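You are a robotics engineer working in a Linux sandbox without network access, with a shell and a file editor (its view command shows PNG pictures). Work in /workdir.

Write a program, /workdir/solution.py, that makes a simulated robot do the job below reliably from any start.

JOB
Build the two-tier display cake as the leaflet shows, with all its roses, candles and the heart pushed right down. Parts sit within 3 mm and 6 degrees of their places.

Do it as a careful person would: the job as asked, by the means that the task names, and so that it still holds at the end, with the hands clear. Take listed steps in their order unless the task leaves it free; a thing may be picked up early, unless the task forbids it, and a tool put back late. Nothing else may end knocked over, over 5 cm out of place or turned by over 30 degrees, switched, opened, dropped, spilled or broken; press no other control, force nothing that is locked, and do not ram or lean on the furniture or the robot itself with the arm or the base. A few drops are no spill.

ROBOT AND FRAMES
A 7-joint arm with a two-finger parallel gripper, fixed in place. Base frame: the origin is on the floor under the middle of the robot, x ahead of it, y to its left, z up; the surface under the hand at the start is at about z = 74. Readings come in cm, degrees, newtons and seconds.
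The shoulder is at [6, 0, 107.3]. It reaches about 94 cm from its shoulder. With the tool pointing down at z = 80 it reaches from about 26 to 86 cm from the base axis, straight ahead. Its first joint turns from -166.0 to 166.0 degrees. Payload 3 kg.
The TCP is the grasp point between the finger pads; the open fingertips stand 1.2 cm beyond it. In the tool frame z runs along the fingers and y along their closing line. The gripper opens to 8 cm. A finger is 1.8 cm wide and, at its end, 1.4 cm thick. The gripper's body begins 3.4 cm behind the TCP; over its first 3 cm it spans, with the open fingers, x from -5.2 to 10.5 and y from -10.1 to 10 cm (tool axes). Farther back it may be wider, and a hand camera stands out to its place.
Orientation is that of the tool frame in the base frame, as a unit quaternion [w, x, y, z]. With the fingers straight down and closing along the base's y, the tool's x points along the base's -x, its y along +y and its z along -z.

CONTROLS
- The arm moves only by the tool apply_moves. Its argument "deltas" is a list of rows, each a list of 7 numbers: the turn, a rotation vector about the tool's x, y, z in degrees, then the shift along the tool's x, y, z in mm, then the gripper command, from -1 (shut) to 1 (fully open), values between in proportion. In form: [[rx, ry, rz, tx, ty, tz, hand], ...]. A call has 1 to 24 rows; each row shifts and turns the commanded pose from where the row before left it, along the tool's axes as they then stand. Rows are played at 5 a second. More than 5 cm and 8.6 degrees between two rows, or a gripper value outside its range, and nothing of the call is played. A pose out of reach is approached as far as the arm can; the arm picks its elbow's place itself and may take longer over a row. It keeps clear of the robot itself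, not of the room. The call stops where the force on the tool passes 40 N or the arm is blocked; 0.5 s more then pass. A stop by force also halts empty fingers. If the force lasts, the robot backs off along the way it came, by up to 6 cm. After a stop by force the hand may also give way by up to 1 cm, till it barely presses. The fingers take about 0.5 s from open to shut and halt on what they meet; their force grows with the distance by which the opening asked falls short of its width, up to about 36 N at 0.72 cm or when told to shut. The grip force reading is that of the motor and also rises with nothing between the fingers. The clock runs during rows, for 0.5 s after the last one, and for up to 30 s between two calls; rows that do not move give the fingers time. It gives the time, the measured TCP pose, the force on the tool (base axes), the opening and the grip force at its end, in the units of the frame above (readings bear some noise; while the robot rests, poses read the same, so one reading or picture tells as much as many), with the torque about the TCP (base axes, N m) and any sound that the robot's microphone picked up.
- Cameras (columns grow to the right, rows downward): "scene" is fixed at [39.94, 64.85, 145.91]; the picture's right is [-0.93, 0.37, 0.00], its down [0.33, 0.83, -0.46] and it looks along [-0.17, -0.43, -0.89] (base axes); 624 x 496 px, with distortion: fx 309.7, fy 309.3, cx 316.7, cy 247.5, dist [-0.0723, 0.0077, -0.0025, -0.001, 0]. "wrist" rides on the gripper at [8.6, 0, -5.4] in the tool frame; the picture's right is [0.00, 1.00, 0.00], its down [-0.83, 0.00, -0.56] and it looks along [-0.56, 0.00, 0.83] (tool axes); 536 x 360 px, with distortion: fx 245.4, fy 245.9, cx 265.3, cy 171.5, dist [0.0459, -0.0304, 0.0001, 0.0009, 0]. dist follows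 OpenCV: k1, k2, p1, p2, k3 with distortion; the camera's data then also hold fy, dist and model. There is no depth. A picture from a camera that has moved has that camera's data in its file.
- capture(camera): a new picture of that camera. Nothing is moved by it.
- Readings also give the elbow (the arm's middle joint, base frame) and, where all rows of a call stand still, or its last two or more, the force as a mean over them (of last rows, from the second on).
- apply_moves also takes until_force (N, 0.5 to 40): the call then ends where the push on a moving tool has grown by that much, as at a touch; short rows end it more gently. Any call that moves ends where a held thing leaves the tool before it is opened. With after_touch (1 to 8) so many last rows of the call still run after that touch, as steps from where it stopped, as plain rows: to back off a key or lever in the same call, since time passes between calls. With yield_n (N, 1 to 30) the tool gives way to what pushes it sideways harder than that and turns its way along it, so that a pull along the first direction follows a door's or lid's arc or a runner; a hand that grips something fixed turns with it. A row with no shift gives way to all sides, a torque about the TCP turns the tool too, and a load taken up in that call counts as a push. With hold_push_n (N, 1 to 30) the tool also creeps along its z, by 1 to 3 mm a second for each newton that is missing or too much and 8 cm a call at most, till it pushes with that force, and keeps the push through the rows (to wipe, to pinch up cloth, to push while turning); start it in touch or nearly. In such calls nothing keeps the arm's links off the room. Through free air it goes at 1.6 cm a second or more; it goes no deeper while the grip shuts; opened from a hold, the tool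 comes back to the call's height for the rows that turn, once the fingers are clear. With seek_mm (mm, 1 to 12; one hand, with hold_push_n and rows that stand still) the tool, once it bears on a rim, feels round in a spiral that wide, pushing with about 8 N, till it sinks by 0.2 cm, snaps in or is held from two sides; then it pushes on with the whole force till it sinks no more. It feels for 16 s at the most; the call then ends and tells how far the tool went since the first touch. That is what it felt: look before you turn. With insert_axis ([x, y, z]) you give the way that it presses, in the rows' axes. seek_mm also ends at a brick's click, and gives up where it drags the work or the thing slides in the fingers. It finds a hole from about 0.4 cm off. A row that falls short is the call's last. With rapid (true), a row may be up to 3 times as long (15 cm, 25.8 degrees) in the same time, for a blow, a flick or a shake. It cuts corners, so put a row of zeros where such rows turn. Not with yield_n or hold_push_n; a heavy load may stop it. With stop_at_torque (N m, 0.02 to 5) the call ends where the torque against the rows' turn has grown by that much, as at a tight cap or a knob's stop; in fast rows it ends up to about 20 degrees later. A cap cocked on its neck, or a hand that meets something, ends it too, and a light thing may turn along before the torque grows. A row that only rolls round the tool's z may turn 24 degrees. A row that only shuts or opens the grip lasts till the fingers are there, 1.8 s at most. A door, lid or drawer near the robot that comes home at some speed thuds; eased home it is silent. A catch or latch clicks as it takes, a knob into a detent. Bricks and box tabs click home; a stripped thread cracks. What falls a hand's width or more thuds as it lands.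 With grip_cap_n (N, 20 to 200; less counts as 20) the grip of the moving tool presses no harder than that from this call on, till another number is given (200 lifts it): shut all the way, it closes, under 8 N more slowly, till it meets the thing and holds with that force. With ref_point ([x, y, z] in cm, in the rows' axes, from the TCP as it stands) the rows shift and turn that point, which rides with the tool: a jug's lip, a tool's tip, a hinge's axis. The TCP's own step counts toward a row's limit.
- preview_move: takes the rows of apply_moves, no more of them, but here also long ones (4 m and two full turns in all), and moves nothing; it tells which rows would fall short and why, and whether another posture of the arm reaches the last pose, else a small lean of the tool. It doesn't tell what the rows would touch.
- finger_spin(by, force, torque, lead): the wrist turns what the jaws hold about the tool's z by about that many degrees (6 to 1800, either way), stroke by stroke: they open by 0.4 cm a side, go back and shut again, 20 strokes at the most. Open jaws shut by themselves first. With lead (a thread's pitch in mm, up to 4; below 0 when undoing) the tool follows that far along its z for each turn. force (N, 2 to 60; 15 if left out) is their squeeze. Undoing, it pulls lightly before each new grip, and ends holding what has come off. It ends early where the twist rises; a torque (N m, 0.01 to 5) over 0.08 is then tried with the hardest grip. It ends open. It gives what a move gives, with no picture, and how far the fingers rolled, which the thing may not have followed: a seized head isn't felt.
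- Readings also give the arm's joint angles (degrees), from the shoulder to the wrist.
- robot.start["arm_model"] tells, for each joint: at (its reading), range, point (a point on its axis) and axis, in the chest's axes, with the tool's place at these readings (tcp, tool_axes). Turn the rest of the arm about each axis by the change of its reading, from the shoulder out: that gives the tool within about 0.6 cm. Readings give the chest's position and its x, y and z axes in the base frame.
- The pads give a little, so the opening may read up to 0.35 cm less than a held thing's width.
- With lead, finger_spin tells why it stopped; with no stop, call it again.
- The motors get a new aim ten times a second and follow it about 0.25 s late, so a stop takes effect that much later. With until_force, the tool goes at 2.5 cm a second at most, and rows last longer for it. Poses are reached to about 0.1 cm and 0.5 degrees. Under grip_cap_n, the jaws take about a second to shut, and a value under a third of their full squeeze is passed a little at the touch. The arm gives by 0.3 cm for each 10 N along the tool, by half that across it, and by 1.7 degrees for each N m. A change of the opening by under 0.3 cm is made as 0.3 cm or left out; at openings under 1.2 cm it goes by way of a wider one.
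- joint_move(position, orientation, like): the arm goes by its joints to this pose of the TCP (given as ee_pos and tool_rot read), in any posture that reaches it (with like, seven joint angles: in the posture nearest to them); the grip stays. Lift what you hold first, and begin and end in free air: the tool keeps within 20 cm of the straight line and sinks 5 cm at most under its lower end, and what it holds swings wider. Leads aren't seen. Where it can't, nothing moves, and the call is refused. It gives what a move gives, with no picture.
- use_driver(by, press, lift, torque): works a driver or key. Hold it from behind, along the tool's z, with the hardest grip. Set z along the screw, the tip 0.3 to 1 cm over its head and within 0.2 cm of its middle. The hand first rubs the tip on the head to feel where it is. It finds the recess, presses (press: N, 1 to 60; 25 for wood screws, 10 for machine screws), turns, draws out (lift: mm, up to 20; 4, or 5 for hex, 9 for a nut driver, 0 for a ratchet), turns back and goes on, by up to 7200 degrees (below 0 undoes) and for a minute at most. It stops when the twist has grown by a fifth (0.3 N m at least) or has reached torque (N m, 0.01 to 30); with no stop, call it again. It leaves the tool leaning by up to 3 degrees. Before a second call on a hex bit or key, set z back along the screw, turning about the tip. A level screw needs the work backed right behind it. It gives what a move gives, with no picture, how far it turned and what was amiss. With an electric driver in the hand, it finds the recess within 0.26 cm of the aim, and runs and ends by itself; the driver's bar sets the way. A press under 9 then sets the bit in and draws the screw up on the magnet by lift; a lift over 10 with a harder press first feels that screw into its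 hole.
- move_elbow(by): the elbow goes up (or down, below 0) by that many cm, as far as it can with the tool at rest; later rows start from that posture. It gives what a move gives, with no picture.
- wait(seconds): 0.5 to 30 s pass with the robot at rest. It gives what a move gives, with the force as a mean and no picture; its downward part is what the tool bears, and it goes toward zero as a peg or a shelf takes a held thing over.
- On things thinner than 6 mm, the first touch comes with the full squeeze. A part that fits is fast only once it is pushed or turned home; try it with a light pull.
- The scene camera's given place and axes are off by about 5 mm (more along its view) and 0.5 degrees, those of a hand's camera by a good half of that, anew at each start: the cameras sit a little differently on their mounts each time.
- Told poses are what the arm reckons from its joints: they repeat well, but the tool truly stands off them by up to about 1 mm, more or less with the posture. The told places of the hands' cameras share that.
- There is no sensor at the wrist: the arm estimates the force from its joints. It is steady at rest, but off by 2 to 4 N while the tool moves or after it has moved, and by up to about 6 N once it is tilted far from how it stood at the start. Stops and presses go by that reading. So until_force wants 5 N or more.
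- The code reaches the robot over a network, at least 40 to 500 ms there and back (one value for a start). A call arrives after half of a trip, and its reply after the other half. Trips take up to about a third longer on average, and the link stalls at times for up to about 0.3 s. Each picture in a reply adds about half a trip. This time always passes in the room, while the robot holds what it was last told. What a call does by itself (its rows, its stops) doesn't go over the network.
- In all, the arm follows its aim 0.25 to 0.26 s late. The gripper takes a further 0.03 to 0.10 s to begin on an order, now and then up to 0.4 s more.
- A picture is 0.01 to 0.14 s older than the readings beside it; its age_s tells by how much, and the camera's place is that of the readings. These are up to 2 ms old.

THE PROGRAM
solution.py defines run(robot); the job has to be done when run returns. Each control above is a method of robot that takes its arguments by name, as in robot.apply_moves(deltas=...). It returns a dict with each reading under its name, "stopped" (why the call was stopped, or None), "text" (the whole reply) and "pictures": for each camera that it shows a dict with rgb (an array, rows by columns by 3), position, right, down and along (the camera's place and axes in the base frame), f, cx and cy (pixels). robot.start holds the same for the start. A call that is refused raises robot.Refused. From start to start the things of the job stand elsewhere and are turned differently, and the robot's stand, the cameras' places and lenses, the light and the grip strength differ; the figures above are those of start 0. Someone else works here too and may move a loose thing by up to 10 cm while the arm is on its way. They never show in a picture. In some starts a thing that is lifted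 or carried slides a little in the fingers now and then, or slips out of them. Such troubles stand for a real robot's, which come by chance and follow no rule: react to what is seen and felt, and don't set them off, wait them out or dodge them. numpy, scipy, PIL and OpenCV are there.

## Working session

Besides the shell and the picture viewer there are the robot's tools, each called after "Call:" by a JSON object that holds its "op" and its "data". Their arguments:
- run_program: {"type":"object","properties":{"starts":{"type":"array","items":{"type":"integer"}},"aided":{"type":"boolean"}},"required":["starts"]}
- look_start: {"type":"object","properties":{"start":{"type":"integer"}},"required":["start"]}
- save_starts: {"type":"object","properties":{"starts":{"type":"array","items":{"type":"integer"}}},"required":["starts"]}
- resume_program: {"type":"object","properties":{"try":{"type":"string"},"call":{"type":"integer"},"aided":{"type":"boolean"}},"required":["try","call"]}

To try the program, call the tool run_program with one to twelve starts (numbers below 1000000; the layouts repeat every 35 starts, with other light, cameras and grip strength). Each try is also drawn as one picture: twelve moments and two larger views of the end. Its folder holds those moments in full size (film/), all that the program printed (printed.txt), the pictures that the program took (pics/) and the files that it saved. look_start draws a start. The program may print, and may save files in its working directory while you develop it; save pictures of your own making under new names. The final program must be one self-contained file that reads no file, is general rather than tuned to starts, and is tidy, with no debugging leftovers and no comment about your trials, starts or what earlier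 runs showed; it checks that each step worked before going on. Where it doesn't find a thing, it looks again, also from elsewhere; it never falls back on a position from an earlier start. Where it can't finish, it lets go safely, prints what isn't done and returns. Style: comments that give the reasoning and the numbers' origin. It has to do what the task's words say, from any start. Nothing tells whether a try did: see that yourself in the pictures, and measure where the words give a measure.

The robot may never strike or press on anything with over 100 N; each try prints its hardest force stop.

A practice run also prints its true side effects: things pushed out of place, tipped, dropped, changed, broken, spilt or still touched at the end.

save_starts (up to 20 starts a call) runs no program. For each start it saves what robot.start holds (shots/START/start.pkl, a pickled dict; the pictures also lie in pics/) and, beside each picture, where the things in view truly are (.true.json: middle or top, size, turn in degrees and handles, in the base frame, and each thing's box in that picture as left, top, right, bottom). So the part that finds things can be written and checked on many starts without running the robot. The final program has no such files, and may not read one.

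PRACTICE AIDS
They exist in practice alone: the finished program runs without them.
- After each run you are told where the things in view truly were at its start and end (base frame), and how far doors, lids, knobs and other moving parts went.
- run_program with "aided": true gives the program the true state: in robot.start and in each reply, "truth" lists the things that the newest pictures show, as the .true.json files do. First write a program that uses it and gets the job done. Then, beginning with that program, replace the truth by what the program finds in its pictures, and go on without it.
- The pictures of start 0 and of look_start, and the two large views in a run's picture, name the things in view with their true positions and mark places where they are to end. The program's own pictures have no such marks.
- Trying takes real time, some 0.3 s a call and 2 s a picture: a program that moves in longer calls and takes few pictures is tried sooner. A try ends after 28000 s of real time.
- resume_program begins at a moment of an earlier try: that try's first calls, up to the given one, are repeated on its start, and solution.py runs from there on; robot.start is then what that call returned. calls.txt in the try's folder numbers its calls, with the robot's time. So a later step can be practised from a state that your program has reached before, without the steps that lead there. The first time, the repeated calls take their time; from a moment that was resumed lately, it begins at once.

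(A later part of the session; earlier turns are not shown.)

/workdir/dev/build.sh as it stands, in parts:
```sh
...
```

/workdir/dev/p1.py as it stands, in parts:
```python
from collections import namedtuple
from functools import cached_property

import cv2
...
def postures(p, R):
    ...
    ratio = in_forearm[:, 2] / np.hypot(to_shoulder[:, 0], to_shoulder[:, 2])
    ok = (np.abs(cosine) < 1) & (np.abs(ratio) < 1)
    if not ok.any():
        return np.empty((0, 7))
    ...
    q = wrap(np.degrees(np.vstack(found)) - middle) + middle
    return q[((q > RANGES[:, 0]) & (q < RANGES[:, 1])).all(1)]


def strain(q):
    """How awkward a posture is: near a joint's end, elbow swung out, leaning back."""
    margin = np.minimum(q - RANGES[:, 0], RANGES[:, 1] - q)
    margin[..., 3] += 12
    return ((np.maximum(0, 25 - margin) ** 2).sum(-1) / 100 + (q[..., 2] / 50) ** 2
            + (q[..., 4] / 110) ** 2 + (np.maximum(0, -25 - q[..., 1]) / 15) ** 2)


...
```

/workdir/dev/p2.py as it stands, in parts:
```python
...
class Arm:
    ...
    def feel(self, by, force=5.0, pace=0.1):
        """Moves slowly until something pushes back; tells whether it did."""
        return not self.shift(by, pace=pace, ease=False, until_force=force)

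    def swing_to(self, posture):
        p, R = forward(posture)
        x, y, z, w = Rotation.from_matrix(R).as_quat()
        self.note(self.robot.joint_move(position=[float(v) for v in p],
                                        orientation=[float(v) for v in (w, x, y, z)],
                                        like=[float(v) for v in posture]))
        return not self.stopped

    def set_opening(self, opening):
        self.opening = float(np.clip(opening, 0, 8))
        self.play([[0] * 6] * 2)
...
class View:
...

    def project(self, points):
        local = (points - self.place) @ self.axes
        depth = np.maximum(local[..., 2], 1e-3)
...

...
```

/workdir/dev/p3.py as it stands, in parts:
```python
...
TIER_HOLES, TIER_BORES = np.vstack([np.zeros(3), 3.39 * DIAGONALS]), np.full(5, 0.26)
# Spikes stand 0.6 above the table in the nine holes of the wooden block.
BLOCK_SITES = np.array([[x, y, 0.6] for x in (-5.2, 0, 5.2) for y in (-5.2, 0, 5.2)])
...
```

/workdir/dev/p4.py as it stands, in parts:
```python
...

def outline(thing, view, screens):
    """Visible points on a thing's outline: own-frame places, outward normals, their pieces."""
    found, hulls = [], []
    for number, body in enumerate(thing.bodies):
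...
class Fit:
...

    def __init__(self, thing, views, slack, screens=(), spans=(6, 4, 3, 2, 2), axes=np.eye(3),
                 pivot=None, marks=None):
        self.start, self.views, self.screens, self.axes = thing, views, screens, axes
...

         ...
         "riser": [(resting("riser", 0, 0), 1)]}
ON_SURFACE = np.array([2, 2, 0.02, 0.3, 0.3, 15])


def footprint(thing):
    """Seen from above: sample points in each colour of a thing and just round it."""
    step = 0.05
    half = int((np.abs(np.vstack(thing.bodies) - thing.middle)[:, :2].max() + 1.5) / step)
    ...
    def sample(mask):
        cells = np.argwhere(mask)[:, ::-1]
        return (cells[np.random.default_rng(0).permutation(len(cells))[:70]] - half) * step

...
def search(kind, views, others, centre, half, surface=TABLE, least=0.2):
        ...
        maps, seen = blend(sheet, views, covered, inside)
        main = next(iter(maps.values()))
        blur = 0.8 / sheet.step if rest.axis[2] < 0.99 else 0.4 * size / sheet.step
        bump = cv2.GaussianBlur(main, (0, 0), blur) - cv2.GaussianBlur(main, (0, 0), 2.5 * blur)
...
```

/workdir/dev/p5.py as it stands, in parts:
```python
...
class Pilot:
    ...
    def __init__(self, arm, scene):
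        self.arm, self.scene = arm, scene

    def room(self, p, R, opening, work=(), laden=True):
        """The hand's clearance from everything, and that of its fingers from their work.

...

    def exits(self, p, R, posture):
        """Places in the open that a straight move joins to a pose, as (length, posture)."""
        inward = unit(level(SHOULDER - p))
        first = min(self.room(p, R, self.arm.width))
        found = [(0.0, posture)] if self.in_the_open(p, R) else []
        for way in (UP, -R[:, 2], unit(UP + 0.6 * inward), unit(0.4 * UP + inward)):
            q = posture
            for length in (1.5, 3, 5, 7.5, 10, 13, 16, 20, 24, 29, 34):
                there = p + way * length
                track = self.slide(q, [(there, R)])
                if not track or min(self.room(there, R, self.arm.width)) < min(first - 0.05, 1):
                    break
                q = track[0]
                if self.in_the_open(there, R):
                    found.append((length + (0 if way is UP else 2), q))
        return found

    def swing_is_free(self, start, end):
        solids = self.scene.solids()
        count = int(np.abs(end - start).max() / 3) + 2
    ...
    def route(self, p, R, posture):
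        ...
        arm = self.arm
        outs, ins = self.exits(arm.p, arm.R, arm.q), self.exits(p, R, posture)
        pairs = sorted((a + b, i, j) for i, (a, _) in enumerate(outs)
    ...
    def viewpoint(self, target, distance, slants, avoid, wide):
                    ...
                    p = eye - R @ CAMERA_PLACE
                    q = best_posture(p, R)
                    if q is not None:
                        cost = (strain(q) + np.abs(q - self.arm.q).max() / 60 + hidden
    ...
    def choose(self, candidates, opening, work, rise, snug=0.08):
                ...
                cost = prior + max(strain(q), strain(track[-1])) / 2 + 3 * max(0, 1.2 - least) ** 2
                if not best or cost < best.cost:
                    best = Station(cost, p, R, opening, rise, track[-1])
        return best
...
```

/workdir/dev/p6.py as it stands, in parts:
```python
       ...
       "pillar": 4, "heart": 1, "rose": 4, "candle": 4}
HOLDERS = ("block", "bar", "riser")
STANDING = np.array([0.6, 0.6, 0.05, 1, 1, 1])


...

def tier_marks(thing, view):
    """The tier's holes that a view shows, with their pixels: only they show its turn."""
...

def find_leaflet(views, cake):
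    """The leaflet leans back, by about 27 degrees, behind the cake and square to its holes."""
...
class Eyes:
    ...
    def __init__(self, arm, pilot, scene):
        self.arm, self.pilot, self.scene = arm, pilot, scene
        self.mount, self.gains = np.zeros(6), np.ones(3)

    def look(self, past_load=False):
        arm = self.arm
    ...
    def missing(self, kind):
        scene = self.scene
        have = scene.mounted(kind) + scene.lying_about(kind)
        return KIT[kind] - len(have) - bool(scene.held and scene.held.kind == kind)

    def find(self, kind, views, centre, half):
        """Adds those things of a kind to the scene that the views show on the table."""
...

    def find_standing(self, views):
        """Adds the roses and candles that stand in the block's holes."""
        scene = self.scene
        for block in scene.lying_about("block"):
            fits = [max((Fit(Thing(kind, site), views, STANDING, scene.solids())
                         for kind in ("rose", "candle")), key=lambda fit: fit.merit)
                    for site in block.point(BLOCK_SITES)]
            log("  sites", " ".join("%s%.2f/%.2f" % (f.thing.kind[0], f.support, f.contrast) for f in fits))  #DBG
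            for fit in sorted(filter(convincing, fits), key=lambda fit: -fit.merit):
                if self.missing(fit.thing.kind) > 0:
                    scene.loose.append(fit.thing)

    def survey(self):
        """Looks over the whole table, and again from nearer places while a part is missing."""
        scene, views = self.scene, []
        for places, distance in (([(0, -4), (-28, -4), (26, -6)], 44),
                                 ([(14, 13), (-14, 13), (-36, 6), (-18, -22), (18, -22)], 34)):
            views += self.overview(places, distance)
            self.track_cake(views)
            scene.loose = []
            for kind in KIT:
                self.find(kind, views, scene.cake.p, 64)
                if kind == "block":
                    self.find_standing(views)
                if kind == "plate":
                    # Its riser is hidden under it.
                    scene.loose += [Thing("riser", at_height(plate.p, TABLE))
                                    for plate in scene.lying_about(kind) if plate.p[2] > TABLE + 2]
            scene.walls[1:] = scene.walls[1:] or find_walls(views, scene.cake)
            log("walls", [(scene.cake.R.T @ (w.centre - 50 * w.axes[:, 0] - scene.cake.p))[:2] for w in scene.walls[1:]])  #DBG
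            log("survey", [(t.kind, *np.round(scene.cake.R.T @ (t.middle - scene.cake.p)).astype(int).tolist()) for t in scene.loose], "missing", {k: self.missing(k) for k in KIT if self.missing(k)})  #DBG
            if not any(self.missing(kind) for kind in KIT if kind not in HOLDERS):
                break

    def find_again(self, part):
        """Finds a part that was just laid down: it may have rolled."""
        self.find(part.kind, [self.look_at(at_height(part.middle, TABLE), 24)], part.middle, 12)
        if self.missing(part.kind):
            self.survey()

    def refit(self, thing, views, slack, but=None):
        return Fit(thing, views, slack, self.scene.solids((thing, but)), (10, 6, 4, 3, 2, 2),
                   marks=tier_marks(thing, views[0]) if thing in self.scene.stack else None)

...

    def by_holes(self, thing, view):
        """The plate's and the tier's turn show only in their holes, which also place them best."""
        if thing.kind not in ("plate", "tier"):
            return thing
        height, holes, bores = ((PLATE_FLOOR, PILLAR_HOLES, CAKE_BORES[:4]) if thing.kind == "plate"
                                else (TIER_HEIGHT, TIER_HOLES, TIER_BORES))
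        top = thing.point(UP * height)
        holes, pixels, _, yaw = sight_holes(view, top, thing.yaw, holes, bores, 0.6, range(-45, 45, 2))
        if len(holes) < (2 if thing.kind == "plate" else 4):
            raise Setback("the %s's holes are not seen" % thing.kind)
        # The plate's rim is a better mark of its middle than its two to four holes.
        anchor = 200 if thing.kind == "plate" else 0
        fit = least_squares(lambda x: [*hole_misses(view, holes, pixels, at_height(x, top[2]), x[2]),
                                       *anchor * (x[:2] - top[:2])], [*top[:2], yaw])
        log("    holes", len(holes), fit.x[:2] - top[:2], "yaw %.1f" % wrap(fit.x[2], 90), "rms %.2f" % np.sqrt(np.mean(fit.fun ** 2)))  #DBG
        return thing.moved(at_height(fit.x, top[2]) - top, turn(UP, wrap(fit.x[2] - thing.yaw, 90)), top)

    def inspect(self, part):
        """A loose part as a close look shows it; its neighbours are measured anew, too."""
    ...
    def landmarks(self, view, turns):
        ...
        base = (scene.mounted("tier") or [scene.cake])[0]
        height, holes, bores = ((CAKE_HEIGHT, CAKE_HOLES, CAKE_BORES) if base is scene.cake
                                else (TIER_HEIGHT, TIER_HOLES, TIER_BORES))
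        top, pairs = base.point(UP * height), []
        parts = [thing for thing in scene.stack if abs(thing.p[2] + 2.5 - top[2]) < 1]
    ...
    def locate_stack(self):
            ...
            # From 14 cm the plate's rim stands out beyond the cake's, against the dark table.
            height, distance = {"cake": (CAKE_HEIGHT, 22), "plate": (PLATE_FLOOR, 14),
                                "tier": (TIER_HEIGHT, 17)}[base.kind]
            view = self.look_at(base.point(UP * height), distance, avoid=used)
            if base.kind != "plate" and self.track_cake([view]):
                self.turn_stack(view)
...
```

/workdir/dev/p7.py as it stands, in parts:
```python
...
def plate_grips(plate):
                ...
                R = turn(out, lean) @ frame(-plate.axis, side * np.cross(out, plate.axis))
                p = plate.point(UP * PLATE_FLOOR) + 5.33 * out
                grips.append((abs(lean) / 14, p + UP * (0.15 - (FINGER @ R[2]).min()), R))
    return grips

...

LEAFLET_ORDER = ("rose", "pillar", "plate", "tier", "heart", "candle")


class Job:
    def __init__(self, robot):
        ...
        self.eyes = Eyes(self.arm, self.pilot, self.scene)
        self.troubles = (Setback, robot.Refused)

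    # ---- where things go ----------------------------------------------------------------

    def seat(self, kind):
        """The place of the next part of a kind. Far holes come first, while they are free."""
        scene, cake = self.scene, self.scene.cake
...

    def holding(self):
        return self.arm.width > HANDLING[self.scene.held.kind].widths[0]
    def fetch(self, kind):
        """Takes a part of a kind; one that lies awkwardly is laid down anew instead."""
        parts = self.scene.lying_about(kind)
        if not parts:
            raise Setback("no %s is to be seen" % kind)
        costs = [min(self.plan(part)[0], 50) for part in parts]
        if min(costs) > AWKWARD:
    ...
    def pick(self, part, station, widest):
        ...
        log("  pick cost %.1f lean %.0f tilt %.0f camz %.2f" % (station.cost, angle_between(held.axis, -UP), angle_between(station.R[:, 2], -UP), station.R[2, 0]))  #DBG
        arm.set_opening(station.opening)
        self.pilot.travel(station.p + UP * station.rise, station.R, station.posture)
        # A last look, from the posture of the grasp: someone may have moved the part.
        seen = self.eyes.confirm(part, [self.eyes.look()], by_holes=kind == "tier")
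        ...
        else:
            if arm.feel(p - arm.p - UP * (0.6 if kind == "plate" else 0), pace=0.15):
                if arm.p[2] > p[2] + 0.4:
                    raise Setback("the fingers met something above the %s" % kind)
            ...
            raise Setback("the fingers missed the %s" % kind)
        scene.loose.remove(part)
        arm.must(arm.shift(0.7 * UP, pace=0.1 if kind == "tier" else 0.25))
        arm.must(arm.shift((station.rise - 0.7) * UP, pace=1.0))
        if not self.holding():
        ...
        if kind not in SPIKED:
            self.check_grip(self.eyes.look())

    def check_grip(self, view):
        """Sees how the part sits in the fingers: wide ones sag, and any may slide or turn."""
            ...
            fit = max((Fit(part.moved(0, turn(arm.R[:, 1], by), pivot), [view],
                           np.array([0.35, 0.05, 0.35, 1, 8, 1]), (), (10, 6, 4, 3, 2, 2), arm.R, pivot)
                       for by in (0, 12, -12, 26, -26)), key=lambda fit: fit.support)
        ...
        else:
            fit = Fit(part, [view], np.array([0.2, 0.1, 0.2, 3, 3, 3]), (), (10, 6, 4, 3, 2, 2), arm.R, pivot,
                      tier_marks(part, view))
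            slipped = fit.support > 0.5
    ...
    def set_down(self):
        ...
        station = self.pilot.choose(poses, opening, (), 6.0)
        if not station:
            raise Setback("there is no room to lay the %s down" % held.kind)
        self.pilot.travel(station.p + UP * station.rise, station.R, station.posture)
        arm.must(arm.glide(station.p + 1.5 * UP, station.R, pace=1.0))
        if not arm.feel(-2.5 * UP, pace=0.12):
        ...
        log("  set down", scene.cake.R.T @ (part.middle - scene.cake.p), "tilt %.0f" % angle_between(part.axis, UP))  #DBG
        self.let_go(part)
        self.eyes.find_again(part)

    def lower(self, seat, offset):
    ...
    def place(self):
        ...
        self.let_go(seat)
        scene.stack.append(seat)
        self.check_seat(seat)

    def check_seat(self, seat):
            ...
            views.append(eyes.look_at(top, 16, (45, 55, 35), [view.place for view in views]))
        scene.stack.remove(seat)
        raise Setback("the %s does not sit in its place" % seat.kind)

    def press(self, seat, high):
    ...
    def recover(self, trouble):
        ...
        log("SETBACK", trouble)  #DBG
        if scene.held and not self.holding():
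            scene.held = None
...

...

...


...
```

View /workdir/tmp/a.png

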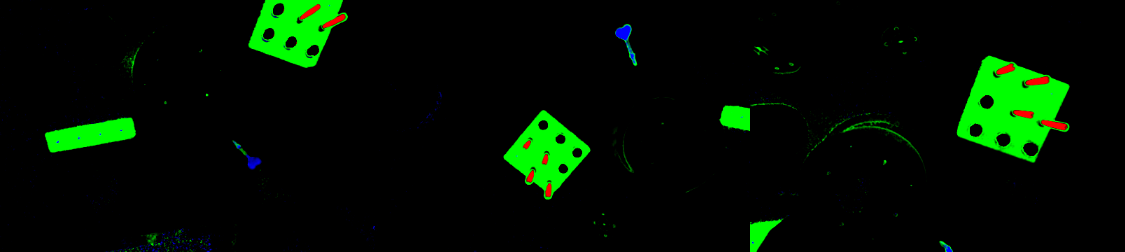

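```bash
cd /workdir && python3 - <<'E'
def sub(path, *pairs):
    s=open(path).read()
    for a,b in pairs:
        assert s.count(a)==1,(path,a,s.count(a))
        s=s.replace(a,b)
    open(path,'w').write(s)
def between(path,a,b,new):
    s=open(path).read(); i=s.index(a); j=s.index(b,i); open(path,'w').write(s[:i]+new+s[j:])
open('tmp/ed.py','w').write('''
def sub(path, *pairs):
    s=open(path).read()
    for a,b in pairs:
        assert s.count(a)==1,(path,a,s.count(a))
        s=s.replace(a,b)
    open(path,'w').write(s)
def between(path,a,b,new):
    s=open(path).read(); i=s.index(a); j=s.index(b,i) if b else len(s); open(path,'w').write(s[:i]+new+s[j:])
''')
sub('dev/p1.py',('from collections import namedtuple\n','from collections import namedtuple\nfrom copy import copy\n'),
('''    margin = np.minimum(q - RANGES[:, 0], RANGES[:, 1] - q)
    margin[..., 3] += 12
''','''    margin = np.minimum(q - RANGES[:, 0] + [0, 0, 0, 12, 0, 0, 0], RANGES[:, 1] - q)
'''))
sub('dev/p2.py',('''        """Moves slowly until something pushes back; tells whether it did."""
        return not self.shift(by, pace=pace, ease=False, until_force=force)
''','''        """Moves slowly until something pushes back; tells whether it did.

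        The force reading errs by up to 4 N on the move, so a touch counts only if it repeats.
        """
        goal, R, last = self.p + by, self.R, None
        for _ in range(5):
            if self.glide(goal, R, pace=pace, ease=False, until_force=force):
                return False
            if force > 8 or (last is not None and np.linalg.norm(self.p - last) < 0.12):
                break
            last = self.p
        return True
'''),('''    def project(self, points):
''','''    def in_frame_of(self, thing):
        """The same view in a thing's own frame, where that thing stands upright."""
        view = copy(self)
        view.place, view.axes = (self.place - thing.p) @ thing.R, thing.R.T @ self.axes
        return view

    def project(self, points):
'''))
sub('dev/p4.py',('permutation(len(cells))[:70]]','permutation(len(cells))[:120]]'),
('''        main = next(iter(maps.values()))
''','''        if size > 7.5:
            # Roses and candles leave gaps, up to 3.5 cm wide, in the top of what they stand in.
            maps = {colour: seen * cv2.morphologyEx(image, cv2.MORPH_CLOSE, disc_kernel(1.9 / sheet.step))
                    for colour, image in maps.items()}
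        main = next(iter(maps.values()))
'''),('ON_SURFACE = np.array([2, 2, 0.02, 0.3, 0.3, 15])\n','''# How far off a first guess may be (cm and degrees, in the base's axes).
ON_SURFACE = np.array([2, 2, 0.02, 0.3, 0.3, 15])
ANY_POSE = np.array([2, 2, 2, 25, 25, 25])
STANDING = np.array([0.6, 0.6, 0.05, 1, 1, 1])
# Pixels within which edges are sought, pass by pass.
NEAR, WIDE = (6, 4, 3, 2, 2), (10, 6, 4, 3, 2, 2)
'''),('spans=(6, 4, 3, 2, 2), axes=np.eye(3),\n                 pivot=None, marks=None','spans=None, axes=np.eye(3),\n                 pivot=None, marks=None'))
s=open('dev/p4.py').read()
blk=s[s.index('# How far off a first guess'):s.index('\n\ndef footprint')]
s=s.replace(blk,'').replace('def outline(thing',blk+'\n\ndef outline(thing').replace('spans=None','spans=NEAR').replace('360)],\n\n\ndef','360)],\n\ndef')
open('dev/p4.py','w').write(s)
between('dev/p5.py','    def exits(','    def swing_is_free','''    def exits(self, p, R, posture):
        """Places in the open that a straight move joins to a pose, as (length, posture)."""
        inward = unit(level(SHOULDER - p))
        first = min(self.room(p, R, self.arm.width))
        if self.in_the_open(p, R):
            yield 0.0, posture
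        for way in (UP, -R[:, 2], unit(UP + 0.6 * inward), unit(0.4 * UP + inward),
                    unit(UP - 0.6 * inward)):
            q = posture
            for length in (1.5, 3, 5, 7.5, 10, 13, 16, 20, 24, 29, 34):
                there = p + way * length
                track = self.slide(q, [(there, R)])
                if not track or min(self.room(there, R, self.arm.width)) < min(first - 0.05, 1):
                    break
                q = track[0]
                if self.in_the_open(there, R):
                    yield length + (0 if way is UP else 2), q

''')
sub('dev/p5.py',('outs, ins = self.exits(arm.p, arm.R, arm.q), self.exits(p, R, posture)','outs, ins = list(self.exits(arm.p, arm.R, arm.q)), list(self.exits(p, R, posture))'),
('''        self.arm, self.scene = arm, scene

    def room''','''        self.arm, self.scene = arm, scene
        self.shunned = []  # stations at which something went wrong

    def room'''),
('''            q = best_posture(p, R)
            if q is None or (best''','''            prior += 3 * sum(np.linalg.norm(p - other.p) < 1.5 and angle_of(R.T @ other.R) < 15
                             for other in self.shunned)
            q = best_posture(p, R)
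            if q is None or (best'''),
('''                if not best or cost < best.cost:
''','''                if (not best or cost < best.cost) and any(self.exits(*poses[-1], track[-1])):
'''))
sub('dev/p6.py',('STANDING = np.array([0.6, 0.6, 0.05, 1, 1, 1])\n',''),
('''        self.mount, self.gains = np.zeros(6), np.ones(3)
''','''        self.mount, self.gains = np.zeros(6), np.ones(3)
        self.vanished = []  # parts as they were last known
'''),('(10, 6, 4, 3, 2, 2),\n                   marks=tier_marks(thing, views[0]) if','WIDE,\n                   marks=hole_marks(thing, views[0]) if thing.kind == "tier" and'))
between('dev/p6.py','def tier_marks','def find_leaflet','''def hole_marks(thing, view, turns=range(-16, 17, 2)):
    """The holes that a view shows (own frame) and their pixels: only they show a round thing's turn."""
    view, (height, holes, bores) = view.in_frame_of(thing), HOLES[thing.kind]
    holes, pixels = sight_holes(view, UP * height, 0.0, holes, bores, 0.8, turns)[:2]
    return (spot_points(view, holes + UP * height), pixels) if len(holes) else None


''')
sub('dev/p3.py',('# Spikes stand 0.6','''HOLES = {"cake": (CAKE_HEIGHT, CAKE_HOLES, CAKE_BORES),
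         "plate": (PLATE_FLOOR, PILLAR_HOLES, CAKE_BORES[:4]),
         "tier": (TIER_HEIGHT, TIER_HOLES, TIER_BORES)}
# Spikes stand 0.6'''))
between('dev/p6.py','    def find(self','    def find_standing','''    def adopt(self, fits):
        """Adds the best of some fits to the scene, as far as such things are missing."""
        log(" ", fits and fits[0].thing.kind, " ".join("%.2f/%.2f" % (f.support, f.contrast) for f in fits))  #DBG
        for fit in sorted(filter(convincing, fits), key=lambda fit: -fit.merit):
            thing = fit.thing
            if self.missing(thing.kind) > 0 and not overlap(thing, self.scene.things()) \\
                    and thing.corners[:, 2].min() > TABLE - 0.5:
                self.scene.loose.append(thing)

    def find(self, kind, views, known):
        """Adds the things of a kind that the views show where they were, or on the table."""
        scene = self.scene
        self.adopt([Fit(thing, views, ON_SURFACE, scene.solids()) for thing in known
                    if thing.kind == kind and self.missing(kind) > 0])
        if self.missing(kind) > 0:
            # The robot's own white base is in the pictures, too.
            guesses = [guess for guess in search(kind, views, scene.things(), scene.cake.p, 64)
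                       if np.linalg.norm(guess.p[:2]) > 24]
            self.adopt([Fit(guess, views, ON_SURFACE, scene.solids(), WIDE if kind in HOLDERS else NEAR)
                        for guess in guesses[:3 * self.missing(kind) + 3]])

''')
between('dev/p6.py','    def find_standing','    def refit','''    def find_standing(self, views):
        """Adds the roses and candles that stand in the block's holes."""
        scene = self.scene
        for block in scene.lying_about("block"):
            fits = [max((Fit(Thing(kind, site), views, STANDING, scene.solids())
                         for kind in ("rose", "candle")), key=lambda fit: fit.merit)
                    for site in block.point(BLOCK_SITES)]
            log("  sites", " ".join("%s%.2f/%.2f" % (f.thing.kind[0], f.support, f.contrast) for f in fits))  #DBG
            for fit in sorted(filter(convincing, fits), key=lambda fit: -fit.merit):
                if self.missing(fit.thing.kind) > 0:
                    scene.loose.append(fit.thing)

    def survey(self):
        """Looks over the whole table, and again from nearer places while a part is missing."""
        scene, views, known = self.scene, [], self.scene.loose
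        for places, distance in (([(0, -4), (-28, -4), (26, -6)], 44),
                                 ([(14, 13), (-14, 13), (-36, 6), (-18, -22), (18, -22)], 34)):
            views += self.overview(places, distance)
            self.track_cake(views)
            scene.loose = []
            for kind in KIT:
                self.find(kind, views, known)
                if kind == "block":
                    self.find_standing(views)
                if kind == "riser" and self.missing(kind):
                    # It is hidden under the plate.
                    scene.loose += [Thing(kind, at_height(plate.p, TABLE))
                                    for plate in scene.lying_about("plate") if plate.p[2] > TABLE + 1]
            scene.walls[1:] = scene.walls[1:] or find_walls(views, scene.cake)
            log("walls", [(scene.cake.R.T @ (w.centre - 50 * w.axes[:, 0] - scene.cake.p))[:2] for w in scene.walls[1:]])  #DBG
            log("survey missing", {k: self.missing(k) for k in KIT if self.missing(k)}, [(t.kind, *np.round(scene.cake.R.T @ (t.middle - scene.cake.p)).astype(int).tolist()) for t in scene.loose])  #DBG
            if not any(self.missing(kind) for kind in LEAFLET_ORDER):
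                break
        self.vanished += [thing for thing in known if not overlap(thing, scene.loose)]

    def hunt(self, kind, place):
        """Looks from three sides for a part near a place: it may lie on or against something."""
        scene, views = self.scene, []
        tops = sorted(thing.point(UP * HOLES[thing.kind][0])[2] if thing.kind in HOLES else TABLE + 3
                      for thing in scene.things() if thing.kind in ("block", "bar", *HOLES)
                      and np.linalg.norm(level(thing.middle - place)) < 12)
        target = at_height(place, (max(tops, default=TABLE) + TABLE) / 2)
        for slants in ((0, 15, 30), (30, 40, 20), (30, 40, 20)):
            views.append(self.look_at(target, 27, slants, [view.place for view in views]))
        guesses = [guess for surface in [TABLE, TABLE + 1.5] + tops
                   for guess in search(kind, views, scene.things(), place, 16, surface, 0.12)[:2]]
        if kind == "rose":
            # Its round head tells little of how it lies.
            guesses += [Thing(kind, guess.point(UP * 3.3) - 3.3 * R[:, 2], R) for guess in guesses[::2]
                        for R in [np.eye(3)] + [frame(heading(a) + 0.5 * UP) for a in range(0, 360, 45)]]
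        else:
            guesses += [guess.moved(0, turn(np.cross(UP, heading(guess.yaw + 90)), by), guess.middle)
                        for guess in guesses for by in (-30, 30)]
        fits = [Fit(guess, views, ANY_POSE, scene.solids(), (14, 10) + WIDE) for guess in guesses]
        self.adopt(sorted(fits, key=lambda fit: -fit.merit)[:5])
        log("hunt", kind, place, "missing", self.missing(kind), [(t.middle, err(t)) for t in scene.lying_about(kind)[-1:]])  #DBG

    def find_again(self, part):
        """Finds a part that fell or was laid down: it may have rolled."""
        self.vanished.append(part)
        self.hunt(part.kind, part.middle)
        if self.missing(part.kind):
            self.survey()

    def seek(self, kind):
        """The last resort: close looks where such a part was, on the cake, and all round it."""
        scene = self.scene
        places = [thing.middle for thing in self.vanished[::-1] if thing.kind == kind][:3]
        places += [thing.p for thing in scene.lying_about("block") + [scene.cake]]
        places += [scene.cake.p + 24 * heading(a) for a in range(0, 360, 45)]
        for place in places:
            try:
                self.hunt(kind, place)
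            except Setback:
                self.arm.must(not self.arm.stopped)
            if scene.lying_about(kind):
                return
        raise Setback("no %s is to be seen" % kind)

''')
between('dev/p6.py','    def by_holes','    def inspect','''    def by_holes(self, thing, view):
        """The plate's and the tier's turn show only in their holes, which also place them best."""
        if thing.kind not in HOLES:
            return thing
        view, (height, holes, bores) = view.in_frame_of(thing), HOLES[thing.kind]
        holes, pixels, _, yaw = sight_holes(view, UP * height, 0.0, holes, bores, 0.6, range(-45, 45, 2))
        if len(holes) < (2 if thing.kind == "plate" else 4):
            raise Setback("the %s's holes are not seen" % thing.kind)
        # The plate's rim is a better mark of its middle than its two to four holes.
        anchor = 200 if thing.kind == "plate" else 0
        fit = least_squares(lambda x: [*hole_misses(view, holes, pixels, at_height(x, height), x[2]),
                                       *anchor * x[:2]], [0, 0, yaw])
        log("    holes", len(holes), fit.x, "rms %.2f" % np.sqrt(np.mean(fit.fun ** 2)))  #DBG
        return Thing(thing.kind, thing.point(level(fit.x)), thing.R @ turn(UP, fit.x[2]))

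''')
sub('dev/p6.py',('''        height, holes, bores = ((CAKE_HEIGHT, CAKE_HOLES, CAKE_BORES) if base is scene.cake
                                else (TIER_HEIGHT, TIER_HOLES, TIER_BORES))
        top, pairs''','''        height, holes, bores = HOLES[base.kind]
        top, pairs'''),('''            height, holes, bores = ((CAKE_HEIGHT, CAKE_HOLES, CAKE_BORES) if base is scene.cake
                                    else (TIER_HEIGHT, TIER_HOLES, TIER_BORES))
''','''            height, holes, bores = HOLES[base.kind]
'''),('''            height, distance = {"cake": (CAKE_HEIGHT, 22), "plate": (PLATE_FLOOR, 14),
                                "tier": (TIER_HEIGHT, 17)}[base.kind]
            view = self.look_at(base.point(UP * height), distance, avoid=used)
''','''            distance = {"cake": 22, "plate": 14, "tier": 17}[base.kind]
            view = self.look_at(base.point(UP * HOLES[base.kind][0]), distance, avoid=used)
'''),('HOLDERS = (','LEAFLET_ORDER = ("rose", "pillar", "plate", "tier", "heart", "candle")\nHOLDERS = ('))
sub('dev/p7.py',('LEAFLET_ORDER = ("rose", "pillar", "plate", "tier", "heart", "candle")\n','''# A pick and a placing that cost more than this together lean far or pass very close to
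# something: it is safer to lay the part down elsewhere first.
AWKWARD = 9.0
'''),('AWKWARD = 9.0\n\n\ndef run','def run'),
('''        self.troubles = (Setback, robot.Refused)
''','''        self.troubles = (Setback, robot.Refused)
        self.calibrated = self.surveyed = False
        self.station = None  # where the hand is about to work
        self.astray = None  # a part that fell or was laid down, as it was last known
        self.failures = 0  # to put the held part in its place
'''),('''        scene = self.scene
        self.calibrated = self.surveyed = False
        for kind''','''        scene = self.scene
        for kind'''),
('''                    if not self.surveyed:
''','''                    if self.astray:
                        part, self.astray = self.astray, None
                        self.eyes.find_again(part)
                    if not self.surveyed:
'''),
('''        parts = self.scene.lying_about(kind)
        if not parts:
            raise Setback("no %s is to be seen" % kind)
''','''        if not self.scene.lying_about(kind):
            self.eyes.seek(kind)
        parts = self.scene.lying_about(kind)
'''),
('''        arm.set_opening(station.opening)
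        self.pilot.travel(station.p + UP * station.rise, station.R, station.posture)
        # A last look''','''        arm.set_opening(station.opening)
        self.approach(station)
        # A last look'''),
('''    def holding(self):''','''    def approach(self, station):
        self.station = station
        self.pilot.travel(station.p + UP * station.rise, station.R, station.posture)

    def holding(self):'''),
('''            if arm.feel(p - arm.p - UP * (0.6 if kind == "plate" else 0), pace=0.15):
''','''            if arm.feel(p - arm.p, pace=0.15):
'''),
('''        scene.loose.remove(part)
''','''        scene.loose.remove(part)
        self.station, self.failures = None, 0
'''),
('''            self.check_grip(self.eyes.look())

    def check_grip(self, view):''','''            self.check_grip(self.eyes.look(), over_table=True)

    def check_grip(self, view, over_table=False):'''),
('''(10, 6, 4, 3, 2, 2), arm.R, pivot,
                      tier_marks(part, view))''','''WIDE, arm.R, pivot, marks)'''),
('''            fit = Fit(part, [view], np.array([0.2''','''            # The plate's holes go right through: they are dark only over the table.
            marks = hole_marks(part, view) if part.kind == "tier" or over_table else None
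            fit = Fit(part, [view], np.array([0.2'''),
('(), (10, 6, 4, 3, 2, 2), arm.R, pivot)','(), WIDE, arm.R, pivot)'),
('''        self.let_go(part)
        self.eyes.find_again(part)
''','''        self.astray, self.station = part, None
        self.let_go(part)
'''),
('''        self.pilot.travel(station.p + UP * station.rise, station.R, station.posture)
        arm.must(arm.glide(station.p + 1.5''','''        self.approach(station)
        arm.must(arm.glide(station.p + 1.5'''),
('''            if not station:
                return self.set_down()
            self.pilot.travel(station.p + UP * station.rise, station.R, station.posture)
''','''            if not station or self.failures >= 2:
                return self.set_down()
            self.approach(station)
'''),
('''            self.pilot.travel(station.p + UP * station.rise, station.R, station.posture)
            arm.must(arm.glide(station.p + 0.5''','''            self.approach(station)
            arm.must(arm.glide(station.p + 0.5'''),
('''        scene.stack.append(seat)
''','''        scene.stack.append(seat)
        self.station = None
'''),
('''        scene.stack.remove(seat)
''','''        scene.stack.remove(seat)
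        self.astray = seat
'''),
('''        if scene.held and not self.holding():
            scene.held = None
''','''        if scene.held and not self.holding():
            self.astray, scene.held = scene.held.moved(arm.p, arm.R), None
        elif self.station:
            self.pilot.shunned.append(self.station)
        self.station = None
        self.failures += 1
'''),('self.surveyed = bool(scene.held)','self.surveyed = self.surveyed and bool(scene.held or self.astray)'),
('''                p = plate.point(UP * PLATE_FLOOR) + 5.33 * out
                grips.append((abs(lean) / 14, p + UP * (0.15 - (FINGER @ R[2]).min()), R))
''','''                height = PLATE_FLOOR + 0.1 - (FINGER @ R.T @ plate.axis).min()
                grips.append((abs(lean) / 14, plate.point(UP * height) + 5.33 * out, R))
'''))
E
bash dev/build.sh; cat > tmp/tt.py <<'E'
exec(open('/workdir/tmp/vw.py').read().split("if __name__")[0])
V=views('030_start10'); sc=V[40].sc; B=sc.lying_about('block')[0]
for vs in V[7:10],V[15:18],V[23:26]:
  others=sc.fixtures+sc.stack[:1]+sc.lying_about('tier')+sc.lying_about('plate')
  for g in search('block',vs,others,sc.cake.p,64)[:2]: f=Fit(g,vs,ON_SURFACE,(),WIDE); print(g.p-B.p,'%.0f %.2f'%(wrap(g.yaw-B.yaw,90),f.support),f.thing.p-B.p)
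V=views('030_start9'); j=job_at(V[35]); part=min(j.scene.lying_about('pillar'),key=lambda t:t.p[0]); t=time.time(); c,st=j.plan(part); print(c,st.posture,time.time()-t)
V=views('030_start14'); j=job_at(V[77]); part=j.scene.lying_about('plate')[0]; j.scene.loose.remove(part); it=iter([V[77],V[78],V[82]]); j.eyes.look_at=lambda *a,**k: next(it); t=time.time(); j.eyes.hunt('plate',part.middle); print(time.time()-t)
E
OMP_NUM_THREADS=1 python3 tmp/tt.py
```

```text
2226 ../solution.py
[-0.79  0.29 -0.  ] 6 0.96 [ 0.11  0.1  -0.02]
[ 1.21  0.29 -0.  ] -35 0.22 [ 1.64  0.29 -0.  ]
[-0.29  0.29 -0.  ] -2 0.92 [ 0.05 -0.02  0.  ]
[-1.79  1.29 -0.  ] -2 0.52 [-1.92  1.12  0.  ]
[-0.29  0.29 -0.  ] 6 0.95 [ 0.04 -0.01 -0.  ]
[-1.79  1.29 -0.  ] -2 0.57 [-1.79  1.04 -0.  ]
4.254658034352948 [ 147.15   68.24  -38.17  167.83  140.95   10.9  -183.49] 0.5172832012176514
  plate 0.87/0.76 0.87/0.76 0.87/0.76 0.87/0.76 0.87/0.76
hunt plate [35.19 77.78 77.6 ] missing 0 [(array([32.29, 75.1 , 76.56]), 'e[ 0.09 -0.   -0.24] t17/17 y-24.0')]
1.505061388015747
```

```bash
cd /workdir && python3 - <<'E'
exec(open('tmp/ed.py').read())
sub('dev/p1.py',('''    ok = (np.abs(cosine) < 1) & (np.abs(ratio) < 1)
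''','''    wrist = p - last @ WRIST_TO_TCP - SHOULDER
    # The wrist keeps 20 cm from the robot's own column.
    ok = ((np.abs(cosine) < 1) & (np.abs(ratio) < 1)
          & (np.linalg.norm(np.maximum(wrist, [-np.inf, -np.inf, 0]), axis=1) > 20))
'''),('''    return q[((q > RANGES[:, 0]) & (q < RANGES[:, 1])).all(1)]
''','''    facing = np.abs(wrap(q[:, 0] - azimuth(p - SHOULDER))) < 75
    return q[((q > RANGES[:, 0]) & (q < RANGES[:, 1])).all(1) & facing]
'''))
E
bash dev/build.sh; OMP_NUM_THREADS=1 python3 tmp/tt.py | sed -n 7p
```

```text
2230 ../solution.py
4.781753566720024 [ 87.15  20.22 -39.83 159.94 134.61 -10.   -64.19] 0.6795485019683838
```

Call:
{"op": "run_program", "data": {"starts": [14,9,10], "aided": true}}

```text
start 14: the program crashed; ended at 24 s after 14 calls; force stops 0; side effects: none; picture: runs/031_start14/film.png
truly, at the start (base frame, cm): cake pillar middle [38.4, 58.8, 75.1], turned 73.0 degrees; sugar rose middle [55.0, 17.2, 76.7], turned -10.0 degrees; cake pillar middle [18.2, 44.2, 75.1], turned 51.0 degrees; sugar rose middle [60.1, 16.4, 76.7], turned -10.0 degrees; cake pillar middle [17.2, 54.2, 75.1], turned -143.0 degrees; sugar rose middle [65.2, 15.5, 76.7], turned -10.0 degrees; cake pillar middle [30.6, 39.0, 75.1], turned -34.0 degrees; sugar rose middle [55.8, 22.4, 76.7], turned -10.0 degrees; separator plate middle [36.8, 79.6, 77.6], turned -56.0 degrees; top tier middle [47.0, 66.5, 76.7], turned -45.0 degrees; heart topper middle [78.9, 30.3, 74.6], turned 2.0 degrees; cake candle middle [61.0, 21.5, 78.9], turned -10.0 degrees; cake candle middle [66.1, 20.6, 78.9], turned -10.0 degrees; cake candle middle [56.7, 27.5, 78.9], turned -10.0 degrees; cake candle middle [61.9, 26.6, 78.9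], turned -10.0 degrees; pillar block middle [26.9, 57.3, 75.5], turned -45.0 degrees
truly, at the end (base frame, cm): cake pillar middle [38.4, 58.8, 75.1], turned 73.0 degrees; sugar rose middle [55.0, 17.2, 76.7], turned -10.0 degrees; cake pillar middle [18.2, 44.2, 75.1], turned 51.0 degrees; sugar rose middle [60.1, 16.4, 76.7], turned -10.0 degrees; cake pillar middle [17.2, 54.2, 75.1], turned -143.0 degrees; cake pillar middle [30.6, 39.0, 75.1], turned -34.0 degrees; sugar rose middle [55.8, 22.4, 76.7], turned -10.0 degrees; separator plate middle [36.8, 79.6, 77.6], turned -56.0 degrees; top tier middle [47.0, 66.5, 76.7], turned -45.0 degrees; heart topper middle [78.9, 30.3, 74.6], turned 2.0 degrees; cake candle middle [61.0, 21.5, 78.9], turned -10.0 degrees; cake candle middle [56.7, 27.5, 78.9], turned -10.0 degrees; cake candle middle [61.9, 26.6, 78.9], turned -10.0 degrees; display cake middle [50.6, 46.4, 78.1], turned -45.0 degrees; leaflet middle [70.4, 67.5, 87.3], turned -46.0 degrees; pillar block middle [26.9, 57.3, 75.5], turned -45.0 degrees
Traceback (most recent call last):
  File "solution.py", line 2188, in run
    job.build()
    ~~~~~~~~~^^
  File "solution.py", line 2154, in build
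    self.eyes.get_bearings()
    ~~~~~~~~~~~~~~~~~~~~~~^^
  File "solution.py", line 1414, in get_bearings
    log("cal", self.mount[:3], centre, yaw, miss, "gains", gains, "leaflet", leaflet and (scene.cake.R.T @ (leaflet.p - scene.cake.p), angle_between(leaflet.axis, UP)))  #DBG
    ~~~^^^^^^^^^^^^^^^^^^^^^^^^^^^^^^^^^^^^^^^^^^^^^^^^^^^^^^^^^^^^^^^^^^^^^^^^^^^^^^^^^^^^^^^^^^^^^^^^^^^^^^^^^^^^^^^^^^^^^^^^^^^^^^^^^^^^^^^^^^^^^^^^^^^^^^^^^^^^^^^^^
  File "solution.py", line 2196, in log
    with open("log.txt", "a") as f: print("%3d/%3d" % (D["n"] - 1, D["calls"]), *[x for x in a if not (isinstance(x, str) and x == "")], file=f)
                                    ~~~~~^^^^^^^^^^^^^^^^^^^^^^^^^^^^^^^^^^^^^^^^^^^^^^^^^^^^^^^^^^^^^^^^^^^^^^^^^^^^^^^^^^^^^^^^^^^^^^^^^^^^^^^
TypeError: print() got an unexpected keyword argument 'file'

start 9: the program crashed; ended at 17 s after 14 calls; force stops 0; side effects: none; picture: runs/031_start9/film.png
truly, at the start (base frame, cm): cake pillar middle [39.8, 23.7, 75.1], turned -170.0 degrees; sugar rose middle [48.2, -24.4, 76.7], turned -98.0 degrees; cake pillar middle [31.7, 4.9, 75.1], turned -113.0 degrees; sugar rose middle [47.5, -29.6, 76.7], turned -98.0 degrees; cake pillar middle [41.7, 9.2, 75.1], turned 125.0 degrees; sugar rose middle [46.8, -34.7, 76.7], turned -98.0 degrees; cake pillar middle [78.1, 25.9, 75.1], turned 174.0 degrees; sugar rose middle [53.4, -25.1, 76.7], turned -98.0 degrees; separator plate middle [63.0, 29.7, 77.6], turned -80.0 degrees; top tier middle [69.7, 14.4, 76.7], turned -91.0 degrees; heart topper middle [71.2, -22.2, 74.6], turned 166.0 degrees; cake candle middle [52.7, -30.3, 78.9], turned -98.0 degrees; cake candle middle [52.0, -35.4, 78.9], turned -98.0 degrees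; cake candle middle [58.5, -25.8, 78.9], turned -98.0 degrees; cake candle middle [57.8, -31.0, 78.9], turned -98.0 degrees; pillar block middle [49.6, 21.5, 75.5], turned -90.0 degrees
truly, at the end (base frame, cm): cake pillar middle [39.8, 23.7, 75.1], turned -170.0 degrees; sugar rose middle [48.2, -24.4, 76.7], turned -98.0 degrees; cake pillar middle [31.7, 4.9, 75.1], turned -113.0 degrees; sugar rose middle [47.5, -29.6, 76.7], turned -98.0 degrees; cake pillar middle [41.7, 9.2, 75.1], turned 125.0 degrees; sugar rose middle [46.8, -34.7, 76.7], turned -98.0 degrees; sugar rose middle [53.4, -25.1, 76.7], turned -98.0 degrees; separator plate middle [63.0, 29.7, 77.6], turned -80.0 degrees; top tier middle [69.7, 14.4, 76.7], turned -91.0 degrees; heart topper middle [71.2, -22.2, 74.6], turned 166.0 degrees; cake candle middle [52.7, -30.3, 78.9], turned -98.0 degrees; cake candle middle [52.0, -35.4, 78.9], turned -98.0 degrees; cake candle middle [58.5, -25.8, 78.9], turned -98.0 degrees; cake candle middle [57.8, -31.0, 78.9], turned -98.0 degrees; display cake middle [58.6, -3.0, 78.1], turned -90.0 degrees; leaflet middle [87.4, -6.0, 87.3], turned -91.0 degrees
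Traceback (most recent call last):
  File "solution.py", line 2188, in run
    job.build()
    ~~~~~~~~~^^
  File "solution.py", line 2154, in build
    self.eyes.get_bearings()
    ~~~~~~~~~~~~~~~~~~~~~~^^
  File "solution.py", line 1414, in get_bearings
    log("cal", self.mount[:3], centre, yaw, miss, "gains", gains, "leaflet", leaflet and (scene.cake.R.T @ (leaflet.p - scene.cake.p), angle_between(leaflet.axis, UP)))  #DBG
    ~~~^^^^^^^^^^^^^^^^^^^^^^^^^^^^^^^^^^^^^^^^^^^^^^^^^^^^^^^^^^^^^^^^^^^^^^^^^^^^^^^^^^^^^^^^^^^^^^^^^^^^^^^^^^^^^^^^^^^^^^^^^^^^^^^^^^^^^^^^^^^^^^^^^^^^^^^^^^^^^^^^^
  File "solution.py", line 2196, in log
    with open("log.txt", "a") as f: print("%3d/%3d" % (D["n"] - 1, D["calls"]), *[x for x in a if not (isinstance(x, str) and x == "")], file=f)
                                    ~~~~~^^^^^^^^^^^^^^^^^^^^^^^^^^^^^^^^^^^^^^^^^^^^^^^^^^^^^^^^^^^^^^^^^^^^^^^^^^^^^^^^^^^^^^^^^^^^^^^^^^^^^^^
TypeError: print() got an unexpected keyword argument 'file'

start 10: the program crashed; ended at 19 s after 14 calls; force stops 0; side effects: none; picture: runs/031_start10/film.png
truly, at the start (base frame, cm): cake pillar middle [44.3, -5.6, 75.1], turned -120.0 degrees; sugar rose middle [69.5, -32.9, 76.7], turned -120.0 degrees; cake pillar middle [43.4, 11.4, 75.1], turned -180.0 degrees; sugar rose middle [67.0, -37.5, 76.7], turned -120.0 degrees; cake pillar middle [35.4, 14.5, 75.1], turned 117.0 degrees; sugar rose middle [64.4, -42.0, 76.7], turned -120.0 degrees; cake pillar middle [61.3, 4.7, 75.1], turned -18.0 degrees; sugar rose middle [74.0, -35.5, 76.7], turned -120.0 degrees; separator plate middle [68.6, 19.5, 77.6], turned -70.0 degrees; top tier middle [75.3, 3.8, 76.7], turned -90.0 degrees; heart topper middle [42.9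, -25.3, 74.6], turned -56.0 degrees; cake candle middle [71.5, -40.0, 78.9], turned -120.0 degrees; cake candle middle [68.9, -44.5, 78.9], turned -120.0 degrees; cake candle middle [78.6, -38.1, 78.9], turned -120.0 degrees; cake candle middle [76.0, -42.6, 78.9], turned -120.0 degrees; pillar block middle [54.6, 11.5, 75.5], turned -90.0 degrees
truly, at the end (base frame, cm): cake pillar middle [44.3, -5.6, 75.1], turned -120.0 degrees; sugar rose middle [69.5, -32.9, 76.7], turned -120.0 degrees; cake pillar middle [43.4, 11.4, 75.1], turned -180.0 degrees; sugar rose middle [67.0, -37.5, 76.7], turned -120.0 degrees; cake pillar middle [35.4, 14.5, 75.1], turned 117.0 degrees; sugar rose middle [64.4, -42.0, 76.7], turned -120.0 degrees; cake pillar middle [61.3, 4.7, 75.1], turned -18.0 degrees; sugar rose middle [74.0, -35.5, 76.7], turned -120.0 degrees; separator plate middle [68.6, 19.5, 77.6], turned -70.0 degrees; top tier middle [75.3, 3.8, 76.7], turned -90.0 degrees; heart topper middle [42.9, -25.3, 74.6], turned -56.0 degrees; cake candle middle [71.5, -40.0, 78.9], turned -120.0 degrees; cake candle middle [68.9, -44.5, 78.9], turned -120.0 degrees; cake candle middle [78.6, -38.1, 78.9], turned -120.0 degrees; cake candle middle [76.0, -42.6, 78.9], turned -120.0 degrees; display cake middle [63.6, -13.0, 78.1], turned -90.0 degrees
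Traceback (most recent call last):
  File "solution.py", line 2188, in run
    job.build()
    ~~~~~~~~~^^
  File "solution.py", line 2154, in build
    self.eyes.get_bearings()
    ~~~~~~~~~~~~~~~~~~~~~~^^
  File "solution.py", line 1414, in get_bearings
    log("cal", self.mount[:3], centre, yaw, miss, "gains", gains, "leaflet", leaflet and (scene.cake.R.T @ (leaflet.p - scene.cake.p), angle_between(leaflet.axis, UP)))  #DBG
    ~~~^^^^^^^^^^^^^^^^^^^^^^^^^^^^^^^^^^^^^^^^^^^^^^^^^^^^^^^^^^^^^^^^^^^^^^^^^^^^^^^^^^^^^^^^^^^^^^^^^^^^^^^^^^^^^^^^^^^^^^^^^^^^^^^^^^^^^^^^^^^^^^^^^^^^^^^^^^^^^^^^^
  File "solution.py", line 2196, in log
    with open("log.txt", "a") as f: print("%3d/%3d" % (D["n"] - 1, D["calls"]), *[x for x in a if not (isinstance(x, str) and x == "")], file=f)
                                    ~~~~~^^^^^^^^^^^^^^^^^^^^^^^^^^^^^^^^^^^^^^^^^^^^^^^^^^^^^^^^^^^^^^^^^^^^^^^^^^^^^^^^^^^^^^^^^^^^^^^^^^^^^^^
TypeError: print() got an unexpected keyword argument 'file'
```

```bash
cd /workdir && python3 - <<'E'
exec(open('tmp/ed.py').read())
sub('dev/dbg.py',('as f: print("%3d','as f: _print("%3d'))
s=open('dev/dbg.py').read()
s+='''def verdict(robot):
    T = {}
    for cam in ("scene", "wrist"):
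        for u in robot.capture(camera=cam).get("truth", []): T[u["name"], tuple(np.round(u["centre"], 1))] = u
    T = list(T.values()); c = [u for u in T if u["name"] == "display cake"]
    if not c: return
    C, R = np.array(c[0]["centre"]), turn(UP, c[0]["yaw"]); out = {}
    seats = dict(rose=ROSE_HOLES + UP * 81.9, pillar=PILLAR_HOLES + UP * 83.9, plate=[UP * 87.8], tier=[UP * 90.35], heart=[UP * 95.5], candle=TIER_HOLES[1:] + UP * 95.0)
    for k, S in seats.items():
        us = [u for u in T if u["name"] == NM[k]]; e = [min(np.linalg.norm(R.T @ (u["centre"] - level(C)) - s) for s in S) for u in us]
        if us: out[k] = "%s%d %.2f t%d" % (k[:2], len(us), max(e), max(u["tilt"] for u in us)) + (" y%.0f" % wrap(us[0]["yaw"] - c[0]["yaw"], 180 if k == "heart" else 90) if k in ("plate", "tier", "heart") else "")
    _print("VERDICT", " | ".join(out.values()))
_run = run
def run(robot):
    try: _run(robot); verdict(robot)
    except Exception:
        import traceback; t = traceback.format_exc(); log(t); _print("CRASH", [l.strip()[:110] for l in t.split("\\n") if "line" in l][-2:], t.split("\\n")[-2][:150])
'''
open('dev/dbg.py','w').write(s)
E
sed -i "s/replace('def run(robot)','def run_(robot)')/replace('_run = run','')/" tmp/vw.py; grep -l "def run_" tmp/*.py | head; bash dev/build.sh
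```

```text
2247 ../solution.py
```

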